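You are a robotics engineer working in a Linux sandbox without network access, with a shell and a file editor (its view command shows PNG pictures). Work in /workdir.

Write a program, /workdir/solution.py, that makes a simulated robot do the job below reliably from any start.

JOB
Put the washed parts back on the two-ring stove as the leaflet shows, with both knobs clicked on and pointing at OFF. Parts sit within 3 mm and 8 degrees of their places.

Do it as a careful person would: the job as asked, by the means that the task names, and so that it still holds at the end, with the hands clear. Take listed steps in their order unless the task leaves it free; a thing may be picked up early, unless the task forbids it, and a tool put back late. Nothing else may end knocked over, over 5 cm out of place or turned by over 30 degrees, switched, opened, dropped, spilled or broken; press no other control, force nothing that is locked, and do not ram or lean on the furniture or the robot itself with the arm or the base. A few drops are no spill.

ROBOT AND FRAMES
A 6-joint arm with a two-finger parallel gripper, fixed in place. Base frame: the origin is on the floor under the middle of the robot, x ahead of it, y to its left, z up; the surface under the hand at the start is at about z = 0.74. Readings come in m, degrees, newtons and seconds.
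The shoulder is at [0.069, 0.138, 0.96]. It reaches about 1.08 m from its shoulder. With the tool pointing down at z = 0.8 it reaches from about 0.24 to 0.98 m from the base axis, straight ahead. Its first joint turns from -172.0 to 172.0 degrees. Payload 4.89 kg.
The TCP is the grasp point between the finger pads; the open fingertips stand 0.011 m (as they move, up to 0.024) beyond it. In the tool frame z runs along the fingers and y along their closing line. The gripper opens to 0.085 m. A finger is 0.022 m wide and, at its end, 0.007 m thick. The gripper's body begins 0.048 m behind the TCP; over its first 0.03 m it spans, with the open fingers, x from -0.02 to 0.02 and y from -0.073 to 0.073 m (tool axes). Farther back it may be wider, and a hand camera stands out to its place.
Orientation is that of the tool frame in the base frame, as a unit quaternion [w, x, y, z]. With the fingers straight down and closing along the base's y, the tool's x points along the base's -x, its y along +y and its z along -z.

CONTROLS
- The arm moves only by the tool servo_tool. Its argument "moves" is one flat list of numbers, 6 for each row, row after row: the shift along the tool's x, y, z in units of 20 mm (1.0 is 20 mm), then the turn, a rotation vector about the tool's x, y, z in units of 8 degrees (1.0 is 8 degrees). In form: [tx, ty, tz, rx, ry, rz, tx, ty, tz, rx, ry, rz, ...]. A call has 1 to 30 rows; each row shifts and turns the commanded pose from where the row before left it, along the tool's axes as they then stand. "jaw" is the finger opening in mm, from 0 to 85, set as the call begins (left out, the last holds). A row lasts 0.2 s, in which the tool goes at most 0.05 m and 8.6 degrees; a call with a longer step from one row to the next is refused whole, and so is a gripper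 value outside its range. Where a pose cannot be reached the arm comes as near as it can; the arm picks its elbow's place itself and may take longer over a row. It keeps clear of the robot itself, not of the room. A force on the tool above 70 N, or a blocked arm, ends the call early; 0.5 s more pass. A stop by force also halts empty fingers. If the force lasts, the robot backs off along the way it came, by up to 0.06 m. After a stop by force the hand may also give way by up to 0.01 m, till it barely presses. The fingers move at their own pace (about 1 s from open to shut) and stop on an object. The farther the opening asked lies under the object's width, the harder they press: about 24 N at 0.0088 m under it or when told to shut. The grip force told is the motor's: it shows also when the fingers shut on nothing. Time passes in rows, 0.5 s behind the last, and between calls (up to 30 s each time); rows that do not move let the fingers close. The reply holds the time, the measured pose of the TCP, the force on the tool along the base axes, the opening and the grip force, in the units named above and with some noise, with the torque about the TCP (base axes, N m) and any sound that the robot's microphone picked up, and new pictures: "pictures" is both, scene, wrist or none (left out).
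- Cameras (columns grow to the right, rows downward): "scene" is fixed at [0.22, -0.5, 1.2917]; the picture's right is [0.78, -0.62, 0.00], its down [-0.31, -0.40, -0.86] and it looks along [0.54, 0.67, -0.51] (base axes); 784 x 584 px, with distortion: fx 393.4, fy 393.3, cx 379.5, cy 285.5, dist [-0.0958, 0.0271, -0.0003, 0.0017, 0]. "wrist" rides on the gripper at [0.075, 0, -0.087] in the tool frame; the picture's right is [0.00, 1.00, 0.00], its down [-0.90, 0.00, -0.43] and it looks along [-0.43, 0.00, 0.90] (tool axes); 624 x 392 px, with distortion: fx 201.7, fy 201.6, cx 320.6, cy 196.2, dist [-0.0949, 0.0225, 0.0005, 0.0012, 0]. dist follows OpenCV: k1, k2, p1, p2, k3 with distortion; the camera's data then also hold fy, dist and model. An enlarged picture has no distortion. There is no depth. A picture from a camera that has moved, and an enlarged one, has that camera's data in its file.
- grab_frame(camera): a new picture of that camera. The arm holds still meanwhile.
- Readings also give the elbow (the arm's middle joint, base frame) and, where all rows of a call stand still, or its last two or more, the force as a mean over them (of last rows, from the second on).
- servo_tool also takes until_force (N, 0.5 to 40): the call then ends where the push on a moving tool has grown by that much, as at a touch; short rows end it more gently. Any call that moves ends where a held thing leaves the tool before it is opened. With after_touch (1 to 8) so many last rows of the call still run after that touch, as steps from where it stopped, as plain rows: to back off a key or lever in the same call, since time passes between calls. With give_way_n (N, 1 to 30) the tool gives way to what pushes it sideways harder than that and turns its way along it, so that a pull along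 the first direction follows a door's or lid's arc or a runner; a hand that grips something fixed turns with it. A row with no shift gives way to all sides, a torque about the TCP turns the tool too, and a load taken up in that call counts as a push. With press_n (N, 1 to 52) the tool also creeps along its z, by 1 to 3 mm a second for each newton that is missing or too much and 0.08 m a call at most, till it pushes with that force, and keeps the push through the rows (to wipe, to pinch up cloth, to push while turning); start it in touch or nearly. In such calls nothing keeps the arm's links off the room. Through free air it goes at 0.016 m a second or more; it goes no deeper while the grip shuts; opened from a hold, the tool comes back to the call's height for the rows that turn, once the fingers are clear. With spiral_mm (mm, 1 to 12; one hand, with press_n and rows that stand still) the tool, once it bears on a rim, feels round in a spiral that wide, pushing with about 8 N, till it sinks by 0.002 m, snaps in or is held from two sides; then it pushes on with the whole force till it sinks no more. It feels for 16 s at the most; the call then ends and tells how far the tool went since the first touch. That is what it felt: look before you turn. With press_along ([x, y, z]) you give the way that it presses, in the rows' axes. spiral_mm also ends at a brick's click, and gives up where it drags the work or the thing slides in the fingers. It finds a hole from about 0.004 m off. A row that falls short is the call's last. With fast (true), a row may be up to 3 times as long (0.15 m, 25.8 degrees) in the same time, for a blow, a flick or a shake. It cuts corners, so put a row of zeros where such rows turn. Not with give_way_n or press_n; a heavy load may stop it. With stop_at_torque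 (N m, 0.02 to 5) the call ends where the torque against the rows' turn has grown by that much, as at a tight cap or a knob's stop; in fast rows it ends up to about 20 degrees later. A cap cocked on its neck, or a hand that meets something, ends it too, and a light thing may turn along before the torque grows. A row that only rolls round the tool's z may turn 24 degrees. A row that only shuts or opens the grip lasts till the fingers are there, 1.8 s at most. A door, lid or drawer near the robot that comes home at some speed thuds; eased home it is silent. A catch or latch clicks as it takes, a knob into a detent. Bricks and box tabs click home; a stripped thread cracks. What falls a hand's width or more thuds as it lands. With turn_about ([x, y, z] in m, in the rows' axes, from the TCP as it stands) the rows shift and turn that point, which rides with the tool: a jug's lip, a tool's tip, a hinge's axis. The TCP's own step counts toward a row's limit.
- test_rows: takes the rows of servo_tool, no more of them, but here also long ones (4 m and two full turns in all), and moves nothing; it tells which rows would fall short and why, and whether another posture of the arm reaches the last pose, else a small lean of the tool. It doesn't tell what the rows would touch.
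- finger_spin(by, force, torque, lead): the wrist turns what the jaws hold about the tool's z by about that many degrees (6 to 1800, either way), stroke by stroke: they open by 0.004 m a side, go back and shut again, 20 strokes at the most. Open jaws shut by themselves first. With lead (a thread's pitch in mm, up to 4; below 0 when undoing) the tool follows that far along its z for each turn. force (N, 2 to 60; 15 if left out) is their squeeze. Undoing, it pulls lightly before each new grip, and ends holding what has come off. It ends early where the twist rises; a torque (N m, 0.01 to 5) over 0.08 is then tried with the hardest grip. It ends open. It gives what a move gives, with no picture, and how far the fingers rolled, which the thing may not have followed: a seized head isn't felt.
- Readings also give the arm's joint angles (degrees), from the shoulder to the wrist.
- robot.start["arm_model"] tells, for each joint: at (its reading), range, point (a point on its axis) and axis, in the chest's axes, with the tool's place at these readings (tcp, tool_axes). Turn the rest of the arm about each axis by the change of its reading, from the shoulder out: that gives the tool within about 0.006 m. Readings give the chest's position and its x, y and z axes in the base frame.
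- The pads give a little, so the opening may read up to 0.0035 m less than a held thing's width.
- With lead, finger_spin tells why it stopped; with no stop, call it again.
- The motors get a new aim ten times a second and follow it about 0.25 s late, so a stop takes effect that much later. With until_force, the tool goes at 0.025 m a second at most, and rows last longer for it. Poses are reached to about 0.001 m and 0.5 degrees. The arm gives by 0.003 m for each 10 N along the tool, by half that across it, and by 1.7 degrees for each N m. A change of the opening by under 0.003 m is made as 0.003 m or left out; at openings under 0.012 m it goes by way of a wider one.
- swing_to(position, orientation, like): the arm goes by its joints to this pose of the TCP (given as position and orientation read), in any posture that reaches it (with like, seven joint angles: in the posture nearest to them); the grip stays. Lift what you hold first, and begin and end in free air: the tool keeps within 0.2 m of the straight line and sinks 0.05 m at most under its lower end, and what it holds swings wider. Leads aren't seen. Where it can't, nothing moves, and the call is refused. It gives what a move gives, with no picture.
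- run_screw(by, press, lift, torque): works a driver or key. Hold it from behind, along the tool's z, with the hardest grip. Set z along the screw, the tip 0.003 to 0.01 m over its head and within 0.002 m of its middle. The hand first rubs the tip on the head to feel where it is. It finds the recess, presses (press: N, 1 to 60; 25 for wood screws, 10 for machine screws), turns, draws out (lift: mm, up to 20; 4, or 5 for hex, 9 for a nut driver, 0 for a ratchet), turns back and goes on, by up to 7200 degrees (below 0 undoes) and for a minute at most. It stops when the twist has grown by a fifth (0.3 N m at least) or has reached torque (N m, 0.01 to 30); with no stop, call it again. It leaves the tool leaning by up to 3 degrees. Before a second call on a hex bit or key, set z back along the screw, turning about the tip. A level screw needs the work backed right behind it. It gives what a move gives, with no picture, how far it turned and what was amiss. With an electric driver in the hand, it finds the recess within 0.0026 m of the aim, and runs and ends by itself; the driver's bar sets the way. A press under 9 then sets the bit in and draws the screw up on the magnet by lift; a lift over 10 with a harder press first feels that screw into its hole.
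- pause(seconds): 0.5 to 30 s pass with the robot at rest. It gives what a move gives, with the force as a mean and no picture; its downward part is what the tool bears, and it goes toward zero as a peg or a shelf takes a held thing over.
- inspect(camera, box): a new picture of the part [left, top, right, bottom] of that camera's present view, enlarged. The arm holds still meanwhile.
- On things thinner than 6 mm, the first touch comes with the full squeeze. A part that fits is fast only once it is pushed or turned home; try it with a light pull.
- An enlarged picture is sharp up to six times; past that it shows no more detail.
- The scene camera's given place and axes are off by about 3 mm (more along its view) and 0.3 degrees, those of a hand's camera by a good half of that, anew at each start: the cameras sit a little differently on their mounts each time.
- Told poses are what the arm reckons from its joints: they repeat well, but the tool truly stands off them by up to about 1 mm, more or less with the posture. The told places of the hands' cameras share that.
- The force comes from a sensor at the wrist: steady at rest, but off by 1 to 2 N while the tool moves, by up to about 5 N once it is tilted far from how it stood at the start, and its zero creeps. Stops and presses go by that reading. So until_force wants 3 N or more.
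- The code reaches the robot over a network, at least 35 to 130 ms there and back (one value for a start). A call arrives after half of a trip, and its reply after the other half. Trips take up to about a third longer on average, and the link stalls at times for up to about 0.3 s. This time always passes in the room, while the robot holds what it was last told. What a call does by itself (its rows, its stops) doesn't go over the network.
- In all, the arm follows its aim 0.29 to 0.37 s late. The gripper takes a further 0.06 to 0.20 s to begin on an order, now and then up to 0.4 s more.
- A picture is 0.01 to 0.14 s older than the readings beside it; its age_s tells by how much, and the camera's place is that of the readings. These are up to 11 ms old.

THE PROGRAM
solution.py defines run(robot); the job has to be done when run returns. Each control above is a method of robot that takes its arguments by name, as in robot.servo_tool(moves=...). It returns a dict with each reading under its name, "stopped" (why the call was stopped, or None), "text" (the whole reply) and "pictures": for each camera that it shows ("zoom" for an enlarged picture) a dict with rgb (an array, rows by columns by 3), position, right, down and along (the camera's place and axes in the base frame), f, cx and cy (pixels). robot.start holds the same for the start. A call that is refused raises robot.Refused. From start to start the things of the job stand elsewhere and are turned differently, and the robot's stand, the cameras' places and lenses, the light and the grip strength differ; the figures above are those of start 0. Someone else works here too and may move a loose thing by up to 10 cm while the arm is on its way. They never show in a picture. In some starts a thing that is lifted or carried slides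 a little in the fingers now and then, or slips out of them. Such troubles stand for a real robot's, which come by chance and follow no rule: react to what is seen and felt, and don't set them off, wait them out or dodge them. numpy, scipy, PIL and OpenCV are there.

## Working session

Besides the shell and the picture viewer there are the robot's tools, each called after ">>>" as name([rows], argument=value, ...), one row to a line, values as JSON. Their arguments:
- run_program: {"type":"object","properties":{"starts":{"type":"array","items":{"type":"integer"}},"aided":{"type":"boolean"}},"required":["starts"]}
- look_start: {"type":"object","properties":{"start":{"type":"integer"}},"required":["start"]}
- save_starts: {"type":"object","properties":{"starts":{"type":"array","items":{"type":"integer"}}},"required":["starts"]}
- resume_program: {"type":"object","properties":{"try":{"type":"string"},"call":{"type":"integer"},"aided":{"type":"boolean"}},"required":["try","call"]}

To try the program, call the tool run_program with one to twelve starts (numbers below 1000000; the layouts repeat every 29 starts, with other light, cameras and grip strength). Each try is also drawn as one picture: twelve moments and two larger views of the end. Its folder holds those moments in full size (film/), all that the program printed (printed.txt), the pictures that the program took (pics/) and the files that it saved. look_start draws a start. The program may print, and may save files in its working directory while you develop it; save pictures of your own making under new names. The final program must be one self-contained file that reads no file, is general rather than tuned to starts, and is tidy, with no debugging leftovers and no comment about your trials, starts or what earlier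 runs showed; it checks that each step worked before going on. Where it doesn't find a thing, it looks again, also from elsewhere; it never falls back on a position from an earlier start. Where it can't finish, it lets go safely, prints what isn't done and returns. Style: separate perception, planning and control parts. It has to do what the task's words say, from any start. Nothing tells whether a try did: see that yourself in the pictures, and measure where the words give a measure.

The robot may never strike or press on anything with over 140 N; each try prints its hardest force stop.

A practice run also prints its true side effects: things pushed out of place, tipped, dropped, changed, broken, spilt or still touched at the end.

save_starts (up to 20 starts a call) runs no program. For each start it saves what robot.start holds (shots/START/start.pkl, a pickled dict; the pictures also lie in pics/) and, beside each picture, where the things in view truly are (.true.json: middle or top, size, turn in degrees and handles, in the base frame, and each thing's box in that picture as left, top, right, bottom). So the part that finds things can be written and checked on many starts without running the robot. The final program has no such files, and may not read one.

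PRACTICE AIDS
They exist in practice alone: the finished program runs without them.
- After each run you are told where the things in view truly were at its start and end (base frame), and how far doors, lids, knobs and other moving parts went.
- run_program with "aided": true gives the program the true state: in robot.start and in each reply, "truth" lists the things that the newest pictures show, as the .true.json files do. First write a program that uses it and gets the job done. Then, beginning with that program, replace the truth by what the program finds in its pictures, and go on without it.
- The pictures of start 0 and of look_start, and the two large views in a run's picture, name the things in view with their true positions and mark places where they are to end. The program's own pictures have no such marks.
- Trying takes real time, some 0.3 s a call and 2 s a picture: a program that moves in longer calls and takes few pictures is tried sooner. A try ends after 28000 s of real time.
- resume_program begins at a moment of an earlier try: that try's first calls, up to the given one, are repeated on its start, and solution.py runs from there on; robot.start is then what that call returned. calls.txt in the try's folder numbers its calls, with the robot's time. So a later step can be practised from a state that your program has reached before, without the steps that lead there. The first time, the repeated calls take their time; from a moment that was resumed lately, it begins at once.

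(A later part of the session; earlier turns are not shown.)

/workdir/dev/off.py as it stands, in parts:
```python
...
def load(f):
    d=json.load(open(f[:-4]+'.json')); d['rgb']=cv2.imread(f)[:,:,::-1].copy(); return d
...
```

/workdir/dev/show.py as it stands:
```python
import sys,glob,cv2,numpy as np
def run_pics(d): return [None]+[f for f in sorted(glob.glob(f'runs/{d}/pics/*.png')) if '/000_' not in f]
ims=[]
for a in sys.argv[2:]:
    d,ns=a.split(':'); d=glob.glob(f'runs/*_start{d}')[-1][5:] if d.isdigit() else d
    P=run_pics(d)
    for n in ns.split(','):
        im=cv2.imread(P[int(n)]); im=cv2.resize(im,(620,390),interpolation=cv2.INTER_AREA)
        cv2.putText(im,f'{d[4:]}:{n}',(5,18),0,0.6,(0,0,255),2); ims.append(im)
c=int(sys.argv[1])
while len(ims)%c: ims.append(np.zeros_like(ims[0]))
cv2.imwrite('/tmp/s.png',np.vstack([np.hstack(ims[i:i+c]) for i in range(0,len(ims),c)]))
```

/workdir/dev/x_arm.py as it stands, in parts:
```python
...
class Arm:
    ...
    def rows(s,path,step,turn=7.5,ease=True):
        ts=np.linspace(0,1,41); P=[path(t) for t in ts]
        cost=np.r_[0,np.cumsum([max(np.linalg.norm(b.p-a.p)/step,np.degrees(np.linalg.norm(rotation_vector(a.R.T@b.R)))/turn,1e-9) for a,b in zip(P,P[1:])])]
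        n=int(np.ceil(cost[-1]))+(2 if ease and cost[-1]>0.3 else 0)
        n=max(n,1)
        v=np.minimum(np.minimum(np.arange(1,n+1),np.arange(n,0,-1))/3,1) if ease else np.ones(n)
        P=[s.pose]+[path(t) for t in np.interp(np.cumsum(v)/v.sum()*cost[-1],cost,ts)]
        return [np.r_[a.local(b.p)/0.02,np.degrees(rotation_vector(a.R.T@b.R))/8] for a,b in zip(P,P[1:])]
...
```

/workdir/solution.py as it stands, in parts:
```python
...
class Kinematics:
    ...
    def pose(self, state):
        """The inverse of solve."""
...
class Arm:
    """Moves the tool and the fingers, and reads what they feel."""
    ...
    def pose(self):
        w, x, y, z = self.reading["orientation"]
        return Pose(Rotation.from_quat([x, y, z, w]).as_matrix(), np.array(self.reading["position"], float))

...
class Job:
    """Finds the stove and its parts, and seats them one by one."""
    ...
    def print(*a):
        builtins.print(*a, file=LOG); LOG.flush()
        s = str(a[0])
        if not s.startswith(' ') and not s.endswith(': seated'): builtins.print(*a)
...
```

```bash
cd /workdir && for s in 123 135; do echo "=== $s"; grep -B8 -A10 -E "no way|met some" runs/015_start$s/log.txt | grep -v "stove_in\|a move was" | cut -c1-215; done; grep -c spiral runs/015_*/log.txt | tr '\n' ' '
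```

```text
=== 123
  seen pic24 left large burner ('large burner [853.3, 268.4, 824.4] t0 n1 s0.83 f1.00 m357 TRUE-EST [-1.3, -0.4, -0.4] t0 y-138.0', [0.5, 0.1])
left large burner: seated
  pick small burner None 0.8s
  review pic25 pan support [912.7, -193.2, 781.5] t0 n2 s0.82 f1.00 m871 TRUE-EST [-0.7, -0.8, -0.5] t0 y-97.0 moved 0.2/0.0
  review pic25 LOST small burner s0.32 f0.91 m-10
  discover pic25 th=False 0.2s missing ['small burner'] suspects []
  discover pic25 th=True 0.5s missing ['small burner'] suspects []
right small burner: the hand had no way to the part
  review pic26 pan support [912.7, -193.3, 781.5] t0 n3 s0.77 f1.00 m947 TRUE-EST [-0.7, -0.7, -0.5] t0 y-97.0 moved 0.2/0.0
  discover pic26 th=False 0.2s missing ['small burner'] suspects []
  discover pic26 th=True 0.2s missing ['small burner'] suspects []
  review pic27 pan support [912.6, -193.5, 781.6] t0 n3 s0.78 f1.00 m964 TRUE-EST [-0.6, -0.5, -0.6] t0 y-97.0 moved 0.2/0.0
  discover pic27 th=False 0.2s missing ['small burner'] suspects []
  discover pic27 th=True 0.3s missing ['small burner'] suspects []
  review pic28 pan support [912.3, -193.5, 781.6] t0 n3 s0.85 f0.99 m1063 TRUE-EST [-0.3, -0.5, -0.6] t0 y-97.0 moved 0.3/0.1
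  discover pic28 th=False 0.2s missing [] suspects [] 
      + small burner [779.9, -279.2, 758.4] t56 n1 s0.73 f0.93 m95 TRUE-EST [0.1, -0.8, -0.4] t56 y-8.0
  pick small burner l20 d7.0 a0 g9 w44 st36 yaw88 0.6s
=== 135
  review pic10 small burner [700.3, -321.0, 767.6] t0 n3 s0.82 f0.96 m250 TRUE-EST [-0.3, 1.0, 0.4] t0 y-90.0 moved 0.5/1.0
  pick knob l0 d6.0 a0 g9 w12 st0 yaw-25 1.3s
    . 66s {'jaw': 30.0}  [] [694.1, -327.5, 942.7] [0.0, -0.2, 0.6] w 0.0296
  review pic11 trivet [570.5, 88.4, 758.7] t0 n2 s0.94 f0.89 m265 TRUE-EST [-0.5, 1.6, 0.3] t0 y82.0 moved 2.1/14.7
  review pic11 large cover [605.5, 243.6, 758.1] t0 n3 s0.66 f1.00 m137 TRUE-EST [-0.5, 1.4, -0.1] t0 y-90.0 moved 0.2/0.0
  review pic11 knob [605.5, 163.7, 763.1] t0 n2 s0.68 f1.00 m110 TRUE-EST [-0.5, 1.3, -0.1] t0 y-115.0 moved 0.3/0.3
  pick knob l0 d6.0 a0 g9 w12 st0 yaw-25 0.5s
    . 77s {'until_force': 5} stopped in row 7: touch [] [605.5, 163.8, 798.0] [0.3, 0.0, 1.4] w 0.0296
left knob: the fingers met something on the way down
  review pic12 drip pan [630.1, 358.7, 757.6] t0 n2 s0.83 f0.98 m545 TRUE-EST [-0.1, 1.3, 0.4] t0 y-90.0 moved 0.2/0.0
  review pic12 trivet [570.4, 88.5, 758.7] t0 n3 s0.86 f1.00 m226 TRUE-EST [-0.4, 1.5, 0.3] t0 y82.0 moved 0.0/0.0
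  review pic12 large cover [605.5, 243.6, 758.2] t0 n3 s0.83 f1.00 m150 TRUE-EST [-0.5, 1.4, -0.2] t0 y-90.0 moved 0.0/0.0
  review pic12 knob [605.3, -6.6, 763.1] t0 n2 s0.85 f0.97 m172 TRUE-EST [-0.3, 1.6, -0.1] t0 y-65.0 moved 0.1/0.3
  review pic12 LOST knob s0.03 f0.43 m-67
  review pic12 small cover [570.5, -82.7, 758.1] t0 n3 s0.65 f1.00 m73 TRUE-EST [-0.5, 1.7, -0.1] t0 y-2.0 moved 0.2/0.0
  discover pic12 th=False 0.5s missing [] suspects [] 
      + small burner [700.3, -321.0, 767.6] t0 n3 s0.82 f0.96 m250 TRUE-EST [-0.3, 1.0, 0.4] t0 y-90.0 
      + knob [624.8, 140.2, 763.1] t0 n1 s0.72 f0.96 m106 TRUE-EST [0.2, 0.8, -0.1] t0 y-114.0
  pick knob l-5 d3.0 a0 g9 w12 st5 yaw-24 0.4s
runs/015_start120/log.txt:0 runs/015_start123/log.txt:0 runs/015_start124/log.txt:0 runs/015_start125/log.txt:0 runs/015_start126/log.txt:0 runs/015_start128/log.txt:0 runs/015_start131/log.txt:0 runs/015_start135/log.txt:0 runs/015_start136/log.txt:0 runs/015_start137/log.txt:1 runs/015_start138/log.txt:1 runs/015_start139/log.txt:0 
```

```bash
cd /workdir && grep -h "heard" runs/015_*/log.txt | grep -v snap | head -5; cat build.sh; cat > dev/z_fault.py <<'E'


def _faults(P_DROP=0.33, MOST=6):
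    G = {'n': 0}
    orig_init, orig_run, orig_grasp = Job.__init__, Arm._run, Job.grasp
    def init(s, robot):
        orig_init(s, robot); G['job'] = s
        G['rng'] = np.random.default_rng(int(np.asarray(robot.start['pictures']['wrist']['rgb']).sum()))
    Job.__init__ = init
    def grasp(s, part, pick):
        G['due'] = None
        orig_grasp(s, part, pick)
        if G['n'] < MOST and G['rng'].random() < P_DROP: G['due'] = G['rng'].uniform(0.05, 1.0)
    Job.grasp = grasp
    def run_(s, rows, goal, **k):
        job = G['job']
        if job.load and G.get('due') and not k and goal is not None and np.linalg.norm((goal.p - s.aim.p)[:2]) > 0.03:
            i = int(np.clip(G['due'] * len(rows), 1, len(rows) - 1)); G['due'] = None; G['n'] += 1
            orig_run(s, rows[:i], None)
            orig_run(s, rows[i:i + 3], None, jaw=float(min(85, job.load.hold.grip.width + 14)))
            orig_run(s, [s.STILL] * 2, None)
            orig_run(s, [s.STILL], None, jaw=0.0)
            s.reading = dict(s.reading, stopped=f'TEST DROP at {np.round(s.pose.p, 3).tolist()}')
            return False
        return orig_run(s, rows, goal, **k)
    Arm._run = run_


_faults()
E
./build.sh dbg; cat dev/z_fault.py >> solution.py; python3 -c "
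import os; os.chdir('/tmp'); exec(open('/workdir/solution.py').read()); print('ok')"
```

```text
#!/bin/bash
cd /workdir
cat dev/p[0-9]_*.py > solution.py
[ "$1" = dbg ] && cat dev/z_debug.py >> solution.py
python3 -c "import ast;ast.parse(open('solution.py').read())" && wc -l solution.py
1947 solution.py
ok
```

>>> run_program(starts=[145,146,147,150,161,163], aided=true)

```text
start 145: the program ran to its end; ended at 655 s after 418 calls; force stops 0; side effects: none; picture: runs/016_start145/film.png
truly, at the start (base frame, m): two-ring stove middle [0.828, 0.144, 0.786], turned -87.0 degrees; drip pan middle [0.668, 0.416, 0.758], turned -87.0 degrees; large burner middle [0.782, 0.595, 0.756], turned 10.0 degrees; large flame ring middle [0.637, 0.561, 0.758], turned -108.0 degrees; large burner cover middle [0.622, 0.296, 0.758], turned 112.0 degrees; pan support middle [0.841, 0.44, 0.781], turned -98.0 degrees; drip pan middle [0.698, -0.143, 0.758], turned -87.0 degrees; small burner middle [0.65, -0.341, 0.756], turned 76.0 degrees; small flame ring middle [0.77, -0.303, 0.757], turned -169.0 degrees; small burner cover middle [0.667, -0.03, 0.758], turned -87.0 degrees; pan support middle [0.921, -0.146, 0.781], turned 32.0 degrees; coffee pot trivet middle [0.665, 0.129, 0.759], turned 80.0 degrees; gas knob middle [0.653, 0.22, 0.763], turned -112.0 degrees; gas knob middle [0.663, 0.05, 0.763], turned -62.0 degrees
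truly, at the end (base frame, m): two-ring stove middle [0.828, 0.144, 0.786], turned -87.0 degrees; drip pan middle [0.851, 0.233, 0.813], turned -99.0 degrees; large burner middle [0.851, 0.233, 0.824], turned -17.0 degrees; large flame ring middle [0.851, 0.233, 0.84], turned -135.0 degrees; large burner cover middle [0.851, 0.233, 0.847], turned 102.0 degrees; pan support middle [0.851, 0.233, 0.836], turned -87.0 degrees; drip pan middle [0.861, 0.058, 0.813], turned -72.0 degrees; small burner middle [0.861, 0.058, 0.824], turned 110.0 degrees; small flame ring middle [0.861, 0.058, 0.84], turned 2.0 degrees; small burner cover middle [0.86, 0.058, 0.847], turned -69.0 degrees; pan support middle [0.861, 0.058, 0.836], turned 3.0 degrees; coffee pot trivet middle [0.861, 0.058, 0.873], turned 93.0 degrees; gas knob middle [0.743, 0.228, 0.821], turned -87.0 degrees; gas knob middle [0.753, 0.052, 0.821], turned -87.0 degrees
truly, parts that move: churn crank turns from 0 (shut) to 360 (open) degrees: 0 at the start, 0 to 0 on the way, 0 at the end; churn paddle turns from 0 (shut) to 360 (open) degrees: 0 at the start, 0 to 0 on the way, 0 at the end
right drip pan: a move was stopped (TEST DROP at [0.86, 0.056, 0.866])
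right small flame ring: a move was stopped (TEST DROP at [0.84, -0.113, 0.884])
right small flame ring: a move was stopped (TEST DROP at [0.854, -0.025, 0.885])
left pan support: a move was stopped (TEST DROP at [0.873, 0.257, 0.947])
right trivet: a move was stopped (TEST DROP at [0.822, 0.074, 0.907])
All parts are back on the stove.

start 146: the program ran to its end; ended at 658 s after 426 calls; force stops 0; side effects: none; picture: runs/016_start146/film.png
truly, at the start (base frame, m): two-ring stove middle [0.775, 0.08, 0.786], turned -90.0 degrees; drip pan middle [0.63, 0.36, 0.758], turned -90.0 degrees; large burner middle [0.751, 0.551, 0.756], turned -3.0 degrees; large flame ring middle [0.551, 0.525, 0.753], turned -32.0 degrees; large burner cover middle [0.605, 0.245, 0.758], turned -90.0 degrees; pan support middle [0.805, 0.375, 0.781], turned -101.0 degrees; drip pan middle [0.623, -0.255, 0.758], turned -31.0 degrees; small burner middle [0.746, -0.352, 0.768], turned -28.0 degrees; small flame ring middle [0.643, -0.394, 0.746], turned 10.0 degrees; small burner cover middle [0.605, -0.085, 0.758], turned -90.0 degrees; pan support middle [0.805, -0.215, 0.781], turned -79.0 degrees; coffee pot trivet middle [0.605, 0.08, 0.759], turned -90.0 degrees; gas knob middle [0.583, 0.17, 0.763], turned 12.0 degrees; gas knob middle [0.613, 0.007, 0.763], turned 112.0 degrees; churn crank middle [0.48, 0.725, 1.026], turned to 0.0 degrees (shut 0.0, open 360.0); stove parts board middle [0.73, 0.08, 0.75], turned -90.0 degrees
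truly, at the end (base frame, m): two-ring stove middle [0.775, 0.08, 0.786], turned -90.0 degrees; drip pan middle [0.804, 0.167, 0.813], turned -106.0 degrees; large burner middle [0.803, 0.167, 0.824], turned -34.0 degrees; large flame ring middle [0.803, 0.168, 0.84], turned 76.0 degrees; large burner cover middle [0.802, 0.168, 0.847], turned -90.0 degrees; pan support middle [0.797, 0.427, 0.781], turned 97.0 degrees; drip pan middle [0.803, -0.008, 0.813], turned 0.0 degrees; small burner middle [0.803, -0.008, 0.824], turned 2.0 degrees; small flame ring middle [0.803, -0.008, 0.84], turned 41.0 degrees; small burner cover middle [0.804, -0.008, 0.847], turned -69.0 degrees; pan support middle [0.805, -0.215, 0.781], turned -79.0 degrees; coffee pot trivet middle [0.605, 0.08, 0.759], turned -90.0 degrees; gas knob middle [0.695, 0.168, 0.821], turned -90.0 degrees; gas knob middle [0.695, -0.008, 0.821], turned -90.0 degrees; churn crank middle [0.48, 0.725, 1.026], turned to 0.0 degrees (shut 0.0, open 360.0); stove parts board middle [0.73, 0.08, 0.75], turned -90.0 degrees
truly, parts that move: churn crank turns from 0 (shut) to 360 (open) degrees: 0 at the start, 0 to 0 on the way, 0 at the end; churn paddle turns from 0 (shut) to 360 (open) degrees: 0 at the start, 0 to 0 on the way, 0 at the end
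right drip pan: a move was stopped (TEST DROP at [0.802, -0.008, 0.864])
left large flame ring: a move was stopped (TEST DROP at [0.8, 0.183, 0.882])
right small cover: a move was stopped (TEST DROP at [0.805, -0.009, 0.89])
left pan support: a move was stopped (TEST DROP at [0.826, 0.19, 0.947])
left pan support: the hand had no way to the part
left pan support: the hand had no way to the part
left pan support: the hand had no way to the part
left pan support: the hand had no way to the part
left pan support: the hand had no way to the part
left pan support: the hand had no way to the part
left pan support: the hand had no way to the part
left pan support: the hand had no way to the part
left pan support: the hand had no way to the part
Stopping: too many tries.
Not done: left pan support, right pan support, right trivet.

start 147: the program ran to its end; ended at 836 s after 506 calls; force stops 0; side effects: none; picture: runs/016_start147/film.png
truly, at the start (base frame, m): two-ring stove middle [0.825, 0.18, 0.786], turned -90.0 degrees; drip pan middle [0.68, 0.46, 0.758], turned -90.0 degrees; large burner middle [0.75, 0.58, 0.768], turned -90.0 degrees; large flame ring middle [0.655, 0.58, 0.758], turned -90.0 degrees; large burner cover middle [0.655, 0.345, 0.758], turned -90.0 degrees; pan support middle [0.868, 0.532, 0.781], turned 1.0 degrees; drip pan middle [0.645, -0.094, 0.758], turned 6.0 degrees; small burner middle [0.75, -0.22, 0.768], turned -90.0 degrees; small flame ring middle [0.695, -0.301, 0.746], turned -139.0 degrees; small burner cover middle [0.655, 0.015, 0.758], turned -90.0 degrees; pan support middle [0.899, -0.16, 0.781], turned 137.0 degrees; coffee pot trivet middle [0.655, 0.18, 0.759], turned -90.0 degrees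; gas knob middle [0.665, 0.274, 0.763], turned -27.0 degrees; gas knob middle [0.645, 0.105, 0.763], turned -109.0 degrees
truly, at the end (base frame, m): two-ring stove middle [0.825, 0.18, 0.786], turned -90.0 degrees; drip pan middle [0.853, 0.267, 0.813], turned -105.0 degrees; large burner middle [0.853, 0.268, 0.824], turned -70.0 degrees; large flame ring middle [0.852, 0.267, 0.84], turned -120.0 degrees; large burner cover middle [0.853, 0.268, 0.847], turned -93.0 degrees; pan support middle [0.853, 0.268, 0.836], turned 0.0 degrees; drip pan middle [0.853, 0.091, 0.813], turned 21.0 degrees; small burner middle [0.853, 0.092, 0.824], turned -59.0 degrees; small flame ring middle [0.853, 0.092, 0.84], turned -108.0 degrees; small burner cover middle [0.853, 0.092, 0.847], turned -74.0 degrees; pan support middle [0.853, 0.092, 0.836], turned -180.0 degrees; coffee pot trivet middle [0.786, 0.076, 0.822], turned -8.0 degrees; gas knob middle [0.745, 0.268, 0.821], turned -90.0 degrees; gas knob middle [0.745, 0.092, 0.821], turned -90.0 degrees
truly, parts that move: churn crank turns from 0 (shut) to 360 (open) degrees: 0 at the start, 0 to 0 on the way, 0 at the end; churn paddle turns from 0 (shut) to 360 (open) degrees: 0 at the start, 0 to 0 on the way, 0 at the end
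left large burner: a move was stopped (TEST DROP at [0.839, 0.348, 0.87])
left large burner: a move was stopped (TEST DROP at [0.852, 0.267, 0.871])
left large burner: the part is no longer where it was
right small cover: a move was stopped (TEST DROP at [0.852, 0.091, 0.892])
right trivet: a move was stopped (TEST DROP at [0.852, 0.091, 0.907])
right trivet: the hand had no way to the part
right trivet: the hand had no way to the part
right trivet: the hand had no way to the part
right trivet: the hand had no way to the part
right trivet: the hand had no way to the part
right trivet: the hand had no way to the part
right trivet: the hand had no way to the part
right trivet: the hand had no way to the part
right trivet: the hand had no way to the part
Stopping: too many tries.
Not done: right trivet.

start 150: the program ran to its end; ended at 503 s after 335 calls; force stops 0; side effects: none; picture: runs/016_start150/film.png
truly, at the start (base frame, m): two-ring stove middle [0.775, 0.23, 0.786], turned -90.0 degrees; drip pan middle [0.585, 0.521, 0.758], turned 170.0 degrees; large burner middle [0.713, 0.694, 0.759], turned -5.0 degrees; large flame ring middle [0.605, 0.63, 0.758], turned -90.0 degrees; large burner cover middle [0.605, 0.395, 0.758], turned -90.0 degrees; pan support middle [0.805, 0.525, 0.781], turned -101.0 degrees; drip pan middle [0.63, -0.05, 0.758], turned -90.0 degrees; small burner middle [0.757, -0.001, 0.768], turned -41.0 degrees; small flame ring middle [0.6, -0.224, 0.754], turned -152.0 degrees; small burner cover middle [0.576, 0.061, 0.758], turned -8.0 degrees; pan support middle [0.836, -0.148, 0.781], turned -5.0 degrees; coffee pot trivet middle [0.605, 0.23, 0.759], turned -90.0 degrees; gas knob middle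 [0.605, 0.315, 0.763], turned -115.0 degrees; gas knob middle [0.604, 0.136, 0.763], turned -105.0 degrees
truly, at the end (base frame, m): two-ring stove middle [0.775, 0.23, 0.786], turned -90.0 degrees; drip pan middle [0.803, 0.318, 0.813], turned 149.0 degrees; large burner middle [0.803, 0.318, 0.824], turned -160.0 degrees; large flame ring middle [0.605, 0.63, 0.758], turned -90.0 degrees; large burner cover middle [0.605, 0.395, 0.758], turned -90.0 degrees; pan support middle [0.805, 0.525, 0.781], turned -101.0 degrees; drip pan middle [0.803, 0.142, 0.813], turned -75.0 degrees; small burner middle [0.803, 0.142, 0.824], turned 6.0 degrees; small flame ring middle [0.6, -0.224, 0.754], turned -152.0 degrees; small burner cover middle [0.576, 0.061, 0.758], turned -8.0 degrees; pan support middle [0.836, -0.148, 0.781], turned -5.0 degrees; coffee pot trivet middle [0.605, 0.23, 0.759], turned -90.0 degrees; gas knob middle [0.695, 0.318, 0.821], turned -90.0 degrees; gas knob middle [0.695, 0.142, 0.821], turned -90.0 degrees
truly, parts that move: churn crank turns from 0 (shut) to 360 (open) degrees: 0 at the start, 0 to 0 on the way, 0 at the end; churn paddle turns from 0 (shut) to 360 (open) degrees: 0 at the start, 0 to 0 on the way, 0 at the end
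left drip pan: a move was stopped (TEST DROP at [0.72, 0.415, 0.867])
left drip pan: a move was stopped (TEST DROP at [0.797, 0.329, 0.866])
right drip pan: a move was stopped (TEST DROP at [0.804, 0.142, 0.867])
right small burner: the fingers met something on the way down
right small burner: a move was stopped (TEST DROP at [0.805, 0.142, 0.874])
right small burner: the hand had no way to the part
right small burner: the hand had no way to the part
right small burner: the hand had no way to the part
right small burner: the hand had no way to the part
right small burner: the hand had no way to the part
right small burner: the hand had no way to the part
right small burner: the hand had no way to the part
right small burner: the hand had no way to the part
Stopping: too many tries.
Not done: right small burner, left large flame ring, right small flame ring, left large cover, right small cover, left pan support, right pan support, right trivet.

start 161: the program ran to its end; ended at 595 s after 296 calls; force stops 0; side effects: none; picture: runs/016_start161/film.png
truly, at the start (base frame, m): two-ring stove middle [0.775, 0.08, 0.786], turned -90.0 degrees; drip pan middle [0.63, 0.36, 0.758], turned -90.0 degrees; large burner middle [0.729, 0.54, 0.756], turned -177.0 degrees; large flame ring middle [0.619, 0.476, 0.758], turned -99.0 degrees; large burner cover middle [0.582, 0.246, 0.758], turned 165.0 degrees; pan support middle [0.805, 0.375, 0.781], turned -101.0 degrees; drip pan middle [0.591, -0.207, 0.758], turned -150.0 degrees; small burner middle [0.737, -0.355, 0.768], turned -8.0 degrees; small flame ring middle [0.616, -0.402, 0.746], turned -94.0 degrees; small burner cover middle [0.605, -0.085, 0.758], turned -90.0 degrees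; pan support middle [0.805, -0.215, 0.781], turned -79.0 degrees; coffee pot trivet middle [0.605, 0.08, 0.759], turned -90.0 degrees; gas knob middle [0.569, 0.171, 0.763], turned 168.0 degrees; gas knob middle [0.569, -0.027, 0.763], turned 63.0 degrees; churn crank middle [0.48, 0.725, 1.026], turned to 0.0 degrees (shut 0.0, open 360.0)
truly, at the end (base frame, m): two-ring stove middle [0.775, 0.08, 0.786], turned -90.0 degrees; drip pan middle [0.63, 0.36, 0.758], turned -90.0 degrees; large burner middle [0.729, 0.54, 0.756], turned -177.0 degrees; large flame ring middle [0.619, 0.476, 0.758], turned -99.0 degrees; large burner cover middle [0.582, 0.246, 0.758], turned 165.0 degrees; pan support middle [0.805, 0.375, 0.781], turned -101.0 degrees; drip pan middle [0.591, -0.207, 0.758], turned -150.0 degrees; small burner middle [0.737, -0.355, 0.768], turned -8.0 degrees; small flame ring middle [0.616, -0.402, 0.746], turned -94.0 degrees; small burner cover middle [0.605, -0.085, 0.758], turned -90.0 degrees; pan support middle [0.805, -0.215, 0.781], turned -79.0 degrees; coffee pot trivet middle [0.605, 0.08, 0.759], turned -90.0 degrees; gas knob middle [0.6, 0.179, 0.769], turned 157.0 degrees; gas knob middle [0.695, 0.168, 0.821], turned -90.0 degrees; churn crank middle [0.48, 0.725, 1.026], turned to 0.0 degrees (shut 0.0, open 360.0)
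truly, parts that move: churn crank turns from 0 (shut) to 360 (open) degrees: 0 at the start, 0 to 0 on the way, 0 at the end; churn paddle turns from 0 (shut) to 360 (open) degrees: 0 at the start, 0 to 0 on the way, 0 at the end
left knob: a move was stopped (TEST DROP at [0.64, 0.17, 0.874])
left knob: a move was stopped (TEST DROP at [0.689, 0.169, 0.88])
right knob: the hand had no way to the part
Stopping: the right knob wasn't found.
Not done: right knob, left drip pan, right drip pan, left large burner, right small burner, left large flame ring, right small flame ring, left large cover, right small cover, left pan support, right pan support, right trivet.

start 163: the program ran to its end; ended at 417 s after 261 calls; force stops 0; side effects: none; picture: runs/016_start163/film.png
truly, at the start (base frame, m): two-ring stove middle [0.825, 0.28, 0.786], turned -90.0 degrees; drip pan middle [0.68, 0.56, 0.758], turned -90.0 degrees; large burner middle [0.753, 0.734, 0.756], turned -177.0 degrees; large flame ring middle [0.612, 0.703, 0.756], turned 9.0 degrees; large burner cover middle [0.655, 0.445, 0.758], turned -90.0 degrees; pan support middle [0.855, 0.575, 0.781], turned -101.0 degrees; drip pan middle [0.68, 0.0, 0.758], turned -90.0 degrees; small burner middle [0.652, -0.2, 0.756], turned 64.0 degrees; small flame ring middle [0.703, -0.113, 0.758], turned 70.0 degrees; small burner cover middle [0.655, 0.115, 0.758], turned -90.0 degrees; pan support middle [0.87, -0.141, 0.781], turned -153.0 degrees; coffee pot trivet middle [0.622, 0.266, 0.759], turned 81.0 degrees; gas knob middle [0.652, 0.339, 0.763], turned -85.0 degrees; gas knob middle [0.655, 0.195, 0.763], turned -65.0 degrees
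truly, at the end (base frame, m): two-ring stove middle [0.825, 0.28, 0.786], turned -90.0 degrees; drip pan middle [0.853, 0.368, 0.813], turned -103.0 degrees; large burner middle [0.853, 0.368, 0.824], turned 157.0 degrees; large flame ring middle [0.612, 0.703, 0.756], turned 10.0 degrees; large burner cover middle [0.655, 0.445, 0.758], turned -90.0 degrees; pan support middle [0.855, 0.575, 0.781], turned -101.0 degrees; drip pan middle [0.853, 0.192, 0.813], turned -74.0 degrees; small burner middle [0.854, 0.192, 0.824], turned 96.0 degrees; small flame ring middle [0.703, -0.113, 0.758], turned 70.0 degrees; small burner cover middle [0.655, 0.115, 0.758], turned -90.0 degrees; pan support middle [0.87, -0.141, 0.781], turned -153.0 degrees; coffee pot trivet middle [0.622, 0.266, 0.759], turned 81.0 degrees; gas knob middle [0.745, 0.368, 0.821], turned -90.0 degrees; gas knob middle [0.745, 0.192, 0.821], turned -90.0 degrees
left drip pan: a move was stopped (TEST DROP at [0.775, 0.47, 0.865])
right drip pan: a move was stopped (stopped in row 4: the held thing left the tool; the commanded pose is now the measured one)
right small burner: a move was stopped (TEST DROP at [0.853, 0.192, 0.871])
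Stopping: the right small burner wasn't found.
Not done: right small burner, left large flame ring, right small flame ring, left large cover, right small cover, left pan support, right pan support, right trivet.
```

```bash
cd /workdir && L(){ echo "=== $1"; grep -v "stove_in\|pick .* None" runs/016_start$1/log.txt | sed -n "/$2/,\$p" | head -$3 | cut -c1-200; }; L 145 "trivet: a move" 22; L 150 "small burner: a move" 16; L 163 "small burner: a move" 12
```

```text
=== 145
right trivet: a move was stopped (TEST DROP at [0.822, 0.074, 0.907])
  discover pic57 th=False 0.3s missing ['trivet'] suspects []
  discover pic57 th=True 1.1s missing ['trivet'] suspects []
  discover pic58 th=False 0.3s missing ['trivet'] suspects []
  discover pic58 th=True 1.0s missing ['trivet'] suspects []
  discover pic59 th=False 0.3s missing [] suspects [] 
      + trivet [654.9, 114.8, 758.2] t0 n1 s0.84 f0.95 m143 TRUE-EST [-0.9, 0.2, 0.8] t180 y105.0
  pick trivet l0 d8.0 a0 g9 w60 st0 yaw32 0.5s
    . 610s {'jaw': 78.0}  [] [825.9, 142.2, 1034.0] [1.7, 0.4, 1.3] w 0.0784
  review pic60 trivet [654.0, 114.6, 758.2] t0 n2 s0.51 f0.89 m64 TRUE-EST [-0.0, 0.4, 0.8] t180 y105.0 moved 0.9/0.0
  pick trivet l0 d8.0 a0 g9 w60 st0 yaw25 0.7s
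    . 624s {'jaw': 0.0}  [] [654.3, 114.9, 771.9] [1.1, 1.5, 1.8] w 0.0592
  held pic61 s0.70 f1.00 m149 d [-0.4, -0.0, 6.0] [-0.0, -0.4, -0.0] t1  TRUE-EST [-0.6, 0.3, 6.2] t180 y93.0
  lower goal [860.9, 57.2, 886.2]
    . 635s {'until_force': 4} stopped in row 9: touch [] [860.7, 56.7, 885.9] [0.4, 1.6, 2.2] w 0.0592
    . 637s {'jaw': 78.0}  [] [860.7, 56.7, 885.9] [0.3, 1.6, 1.6] w 0.0784
  seen pic62 right trivet ('trivet [861.2, 56.9, 866.1] t0 n1 s0.52 f1.00 m79 TRUE-EST [-0.2, 1.1, 6.9] t180 y93.0', [0.4, 0.2])
right trivet: seated
  seen pic63 left knob ('knob [743.1, 227.1, 819.4] t0 n1 s0.71 f1.00 m108 TRUE-EST [-0.1, 0.9, 1.6] t0 y-87.0', [1.0, 0.8])
  seen pic63 left large cover ('large cover [851.3, 231.9, 846.2] t1 n1 s0.62 f1.00 m83 TRUE-EST [-0.3, 1.1, 0.8] t0 y102.0', [0.2, 1.0])
  seen pic63 left pan support ('pan support [851.1, 231.5, 835.2] t0 n1 s0.72 f0.99 m757 TRUE-EST [-0.1, 1.5, 0.8] t0 y-87.0', [0.6, 0.4])
  seen pic64 right knob ('knob [752.6, 51.5, 819.7] t1 n1 s0.81 f1.00 m140 TRUE-EST [0.4, 0.5, 1.3] t0 y-87.0', [0.3, 1.0])
=== 150
right small burner: a move was stopped (TEST DROP at [0.805, 0.142, 0.874])
  discover pic34 th=False 0.3s missing ['small burner'] suspects []
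  discover pic34 th=True 0.6s missing ['small burner'] suspects []
  discover pic35 th=False 0.3s missing ['small burner'] suspects []
  discover pic35 th=True 0.6s missing ['small burner'] suspects []
  review pic36 trivet [606.5, 230.3, 759.0] t0 n3 s0.80 f0.83 m188 TRUE-EST [-1.5, -0.3, -0.0] t0 y-90.0 moved 0.3/0.0
  review pic36 large cover [606.5, 395.0, 758.5] t0 n3 s0.73 f1.00 m143 TRUE-EST [-1.5, -0.0, -0.5] t0 y-90.0 moved 0.3/0.0
  discover pic36 th=False 0.2s missing ['small burner'] suspects []
  discover pic36 th=True 0.3s missing ['small burner'] suspects []
  discover pic37 th=False 0.2s missing ['small burner'] suspects []
  discover pic37 th=True 0.7s missing ['small burner'] suspects ['small burner [988.6, 107.4, 762.6] t104 n1 s0.51 f1.00 m28 TRUE-EST [-185.6, 34.6, 61.4] t0 y6.0']
  review pic38 LOST small burner s0.16 f0.99 m-67
  discover pic38 th=False 0.1s missing ['small burner'] suspects []
  discover pic38 th=True 0.1s missing ['small burner'] suspects []
  discover pic39 th=False 0.2s missing ['small burner'] suspects []
  discover pic39 th=True 0.2s missing ['small burner'] suspects []
=== 163
right small burner: a move was stopped (TEST DROP at [0.853, 0.192, 0.871])
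  discover pic30 th=False 0.3s missing ['small burner'] suspects []
  discover pic30 th=True 0.6s missing ['small burner'] suspects []
  discover pic31 th=False 0.3s missing ['small burner'] suspects []
  discover pic31 th=True 0.6s missing ['small burner'] suspects []
  review pic32 large cover [655.7, 444.8, 758.1] t0 n3 s0.72 f1.00 m134 TRUE-EST [-0.7, 0.2, -0.1] t0 y-90.0 moved 0.1/0.0
  discover pic32 th=False 0.2s missing ['small burner'] suspects []
  discover pic32 th=True 0.2s missing ['small burner'] suspects []
  review pic33 small flame ring [704.0, -113.5, 758.1] t0 n3 s0.81 f1.00 m200 TRUE-EST [-1.0, 0.5, -0.1] t0 y70.0 moved 0.0/0.0
  discover pic33 th=False 0.2s missing ['small burner'] suspects []
  discover pic33 th=True 0.3s missing ['small burner'] suspects []
  discover pic34 th=False 0.3s missing ['small burner'] suspects []
```

```bash
cd /workdir && L(){ echo "=== $1"; grep -v "stove_in\|pick .* None" runs/016_start$1/log.txt | sed -n "/$2/,\$p" | head -$3 | cut -c1-200; }; L 146 "support: a move" 10; L 147 "trivet: a move" 8; L 161 "knob: a move" 48 | grep -v "review.*\(cover\|pan\|trivet\|burner\|ring\)"
```

```text
=== 146
left pan support: a move was stopped (TEST DROP at [0.826, 0.19, 0.947])
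  discover pic58 th=False 0.2s missing ['pan support'] suspects []
  discover pic58 th=True 4.6s missing [] suspects [] 
      + pan support [797.6, 427.0, 781.4] t180 n1 s0.79 f0.95 m488 TRUE-EST [-0.6, -0.0, -0.4] t180 y97.0
  review pic59 pan support [797.6, 426.5, 781.4] t180 n2 s0.88 f0.99 m1167 TRUE-EST [-0.6, 0.5, -0.4] t180 y97.0 moved 0.5/0.3
left pan support: the hand had no way to the part
  review pic60 pan support [797.6, 426.5, 781.3] t180 n3 s0.86 f0.98 m1064 TRUE-EST [-0.6, 0.5, -0.3] t180 y97.0 moved 0.1/0.1
  review pic61 pan support [797.5, 426.4, 781.3] t180 n3 s0.88 f0.99 m1157 TRUE-EST [-0.5, 0.6, -0.3] t180 y97.0 moved 0.2/0.1
left pan support: the hand had no way to the part
  review pic62 pan support [797.5, 426.5, 781.4] t180 n3 s0.86 f0.98 m1062 TRUE-EST [-0.5, 0.5, -0.4] t180 y97.0 moved 0.1/0.2
=== 147
right trivet: a move was stopped (TEST DROP at [0.852, 0.091, 0.907])
  discover pic66 th=False 0.3s missing ['trivet'] suspects []
  discover pic66 th=True 0.5s missing [] suspects [] 
      + trivet [785.7, 75.3, 822.9] t162 n1 s0.65 f1.00 m197 TRUE-EST [0.3, 0.7, -0.9] t162 y-8.0
  review pic67 trivet [785.5, 75.4, 822.8] t162 n2 s0.77 f1.00 m279 TRUE-EST [0.5, 0.6, -0.8] t162 y-8.0 moved 0.3/0.4
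right trivet: the hand had no way to the part
  review pic68 trivet [785.6, 75.3, 822.9] t162 n3 s0.72 f1.00 m206 TRUE-EST [0.4, 0.7, -0.9] t162 y-8.0 moved 0.1/0.2
  review pic69 trivet [785.4, 75.2, 823.0] t162 n3 s0.71 f1.00 m254 TRUE-EST [0.6, 0.8, -1.0] t162 y-8.0 moved 0.3/0.1
=== 161
left knob: a move was stopped (TEST DROP at [0.64, 0.17, 0.874])
  review pic12 knob [568.2, -27.0, 763.4] t0 n3 s0.64 f0.95 m90 TRUE-EST [0.8, -0.0, -0.4] t0 y63.0 moved 0.9/0.4
  discover pic12 th=False 0.4s missing [] suspects [] 
      + knob [568.2, -27.0, 763.4] t0 n3 s0.64 f0.95 m90 TRUE-EST [0.8, -0.0, -0.4] t0 y63.0 
      + knob [631.2, 169.6, 763.1] t0 n1 s0.66 f0.97 m99 TRUE-EST [-0.2, 0.4, -0.1] t0 y-136.0
  pick knob l-15 d0.0 a0 g5 w12 st15 yaw-46 0.5s
    . 91s {'jaw': 22.0}  [] [637.3, 169.6, 1035.3] [0.2, -0.1, 0.2] w 0.022
  review pic13 knob [631.0, 169.9, 763.1] t0 n2 s0.72 f0.98 m111 TRUE-EST [0.0, 0.1, -0.1] t0 y-136.0 moved 0.5/0.2
  pick knob l-15 d0.0 a0 g5 w12 st15 yaw-47 0.5s
    . 102s {'jaw': 0.0}  [] [627.4, 175.2, 790.2] [-0.3, 0.0, 0.9] w 0.012
    . 108s {'jaw': 26.0}  [] [688.5, 168.8, 879.7] [-0.4, 0.5, 0.1] w 0.026
    . 110s {'jaw': 0.0}  [] [688.6, 168.8, 879.8] [-0.2, 0.5, 0.4] w 0.0
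left knob: a move was stopped (TEST DROP at [0.689, 0.169, 0.88])
  review pic14 knob [568.1, -26.9, 763.4] t0 n3 s0.74 f0.96 m121 TRUE-EST [0.9, -0.1, -0.4] t0 y63.0 moved 0.1/0.7
  discover pic14 th=False 0.3s missing ['knob'] suspects []
  discover pic14 th=True 4.1s missing [] suspects [] 
      + knob [640.1, 185.8, 763.3] t179 n1 s0.76 f1.00 m75 TRUE-EST [-0.1, -0.8, -0.3] t180 y-98.0
  pick knob l125 d6.5 a0 g9 w34 st56 yaw-19 4.5s
    . 126s {'jaw': 52.0}  [] [686.2, 168.0, 1035.1] [-0.3, 0.3, -0.1] w 0.0524
  review pic15 knob [640.3, 185.9, 763.4] t179 n2 s0.69 f1.00 m86 TRUE-EST [-0.3, -0.9, -0.4] t180 y-98.0 moved 0.2/1.0
  pick knob l125 d6.5 a0 g5 w34 st56 yaw26 3.7s
    . 133s {'jaw': 44.0}  [] [642.1, 186.4, 910.9] [0.2, 0.4, 0.6] w 0.0445
    . 141s {'jaw': 0.0}  [] [628.1, 179.4, 781.1] [0.5, 0.5, 1.1] w 0.0333
  held pic16 s0.51 f1.00 m22 d [-1.6, 0.3, -0.1] [0.1, 0.4, 0.1] t70  TRUE-EST [0.7, 1.1, 1.0] t69 y163.0
    . 156s {'until_force': 3.5} stopped in row 14: touch [] [594.4, 148.6, 778.3] [0.8, 0.8, 1.3] w 0.0333
    . 158s {'jaw': 44.0}  [] [594.4, 148.6, 778.3] [0.8, 0.7, 0.9] w 0.0441
  review pic17 LOST knob s0.03 f0.89 m-78
  discover pic17 th=False 0.3s missing ['knob'] suspects []
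  discover pic17 th=True 4.9s missing ['knob'] suspects ['knob [505.9, 77.3, 758.3] t50 n1 s0.55 f1.00 m31 TRUE-EST [63.1, -104.3, 4.7] t0 y63.0']
  review pic18 knob [568.2, -27.3, 763.3] t0 n3 s0.70 f0.96 m99 TRUE-EST [0.8, 0.3, -0.3] t0 y63.0 moved 0.4/0.2
  review pic18 LOST knob s0.17 f1.00 m-74
  discover pic18 th=False 0.6s missing ['knob'] suspects []
  discover pic18 th=True 2.7s missing ['knob'] suspects []
  review pic19 knob [568.2, -27.3, 763.3] t0 n3 s0.63 f0.97 m90 TRUE-EST [0.8, 0.3, -0.3] t0 y63.0 moved 0.0/0.0
```

```bash
cd /workdir && python3 dev/show.py 3 145:59,60,62 161:17,19 147:67 150:34 146:59 145:61
```

```text
(no output)
```

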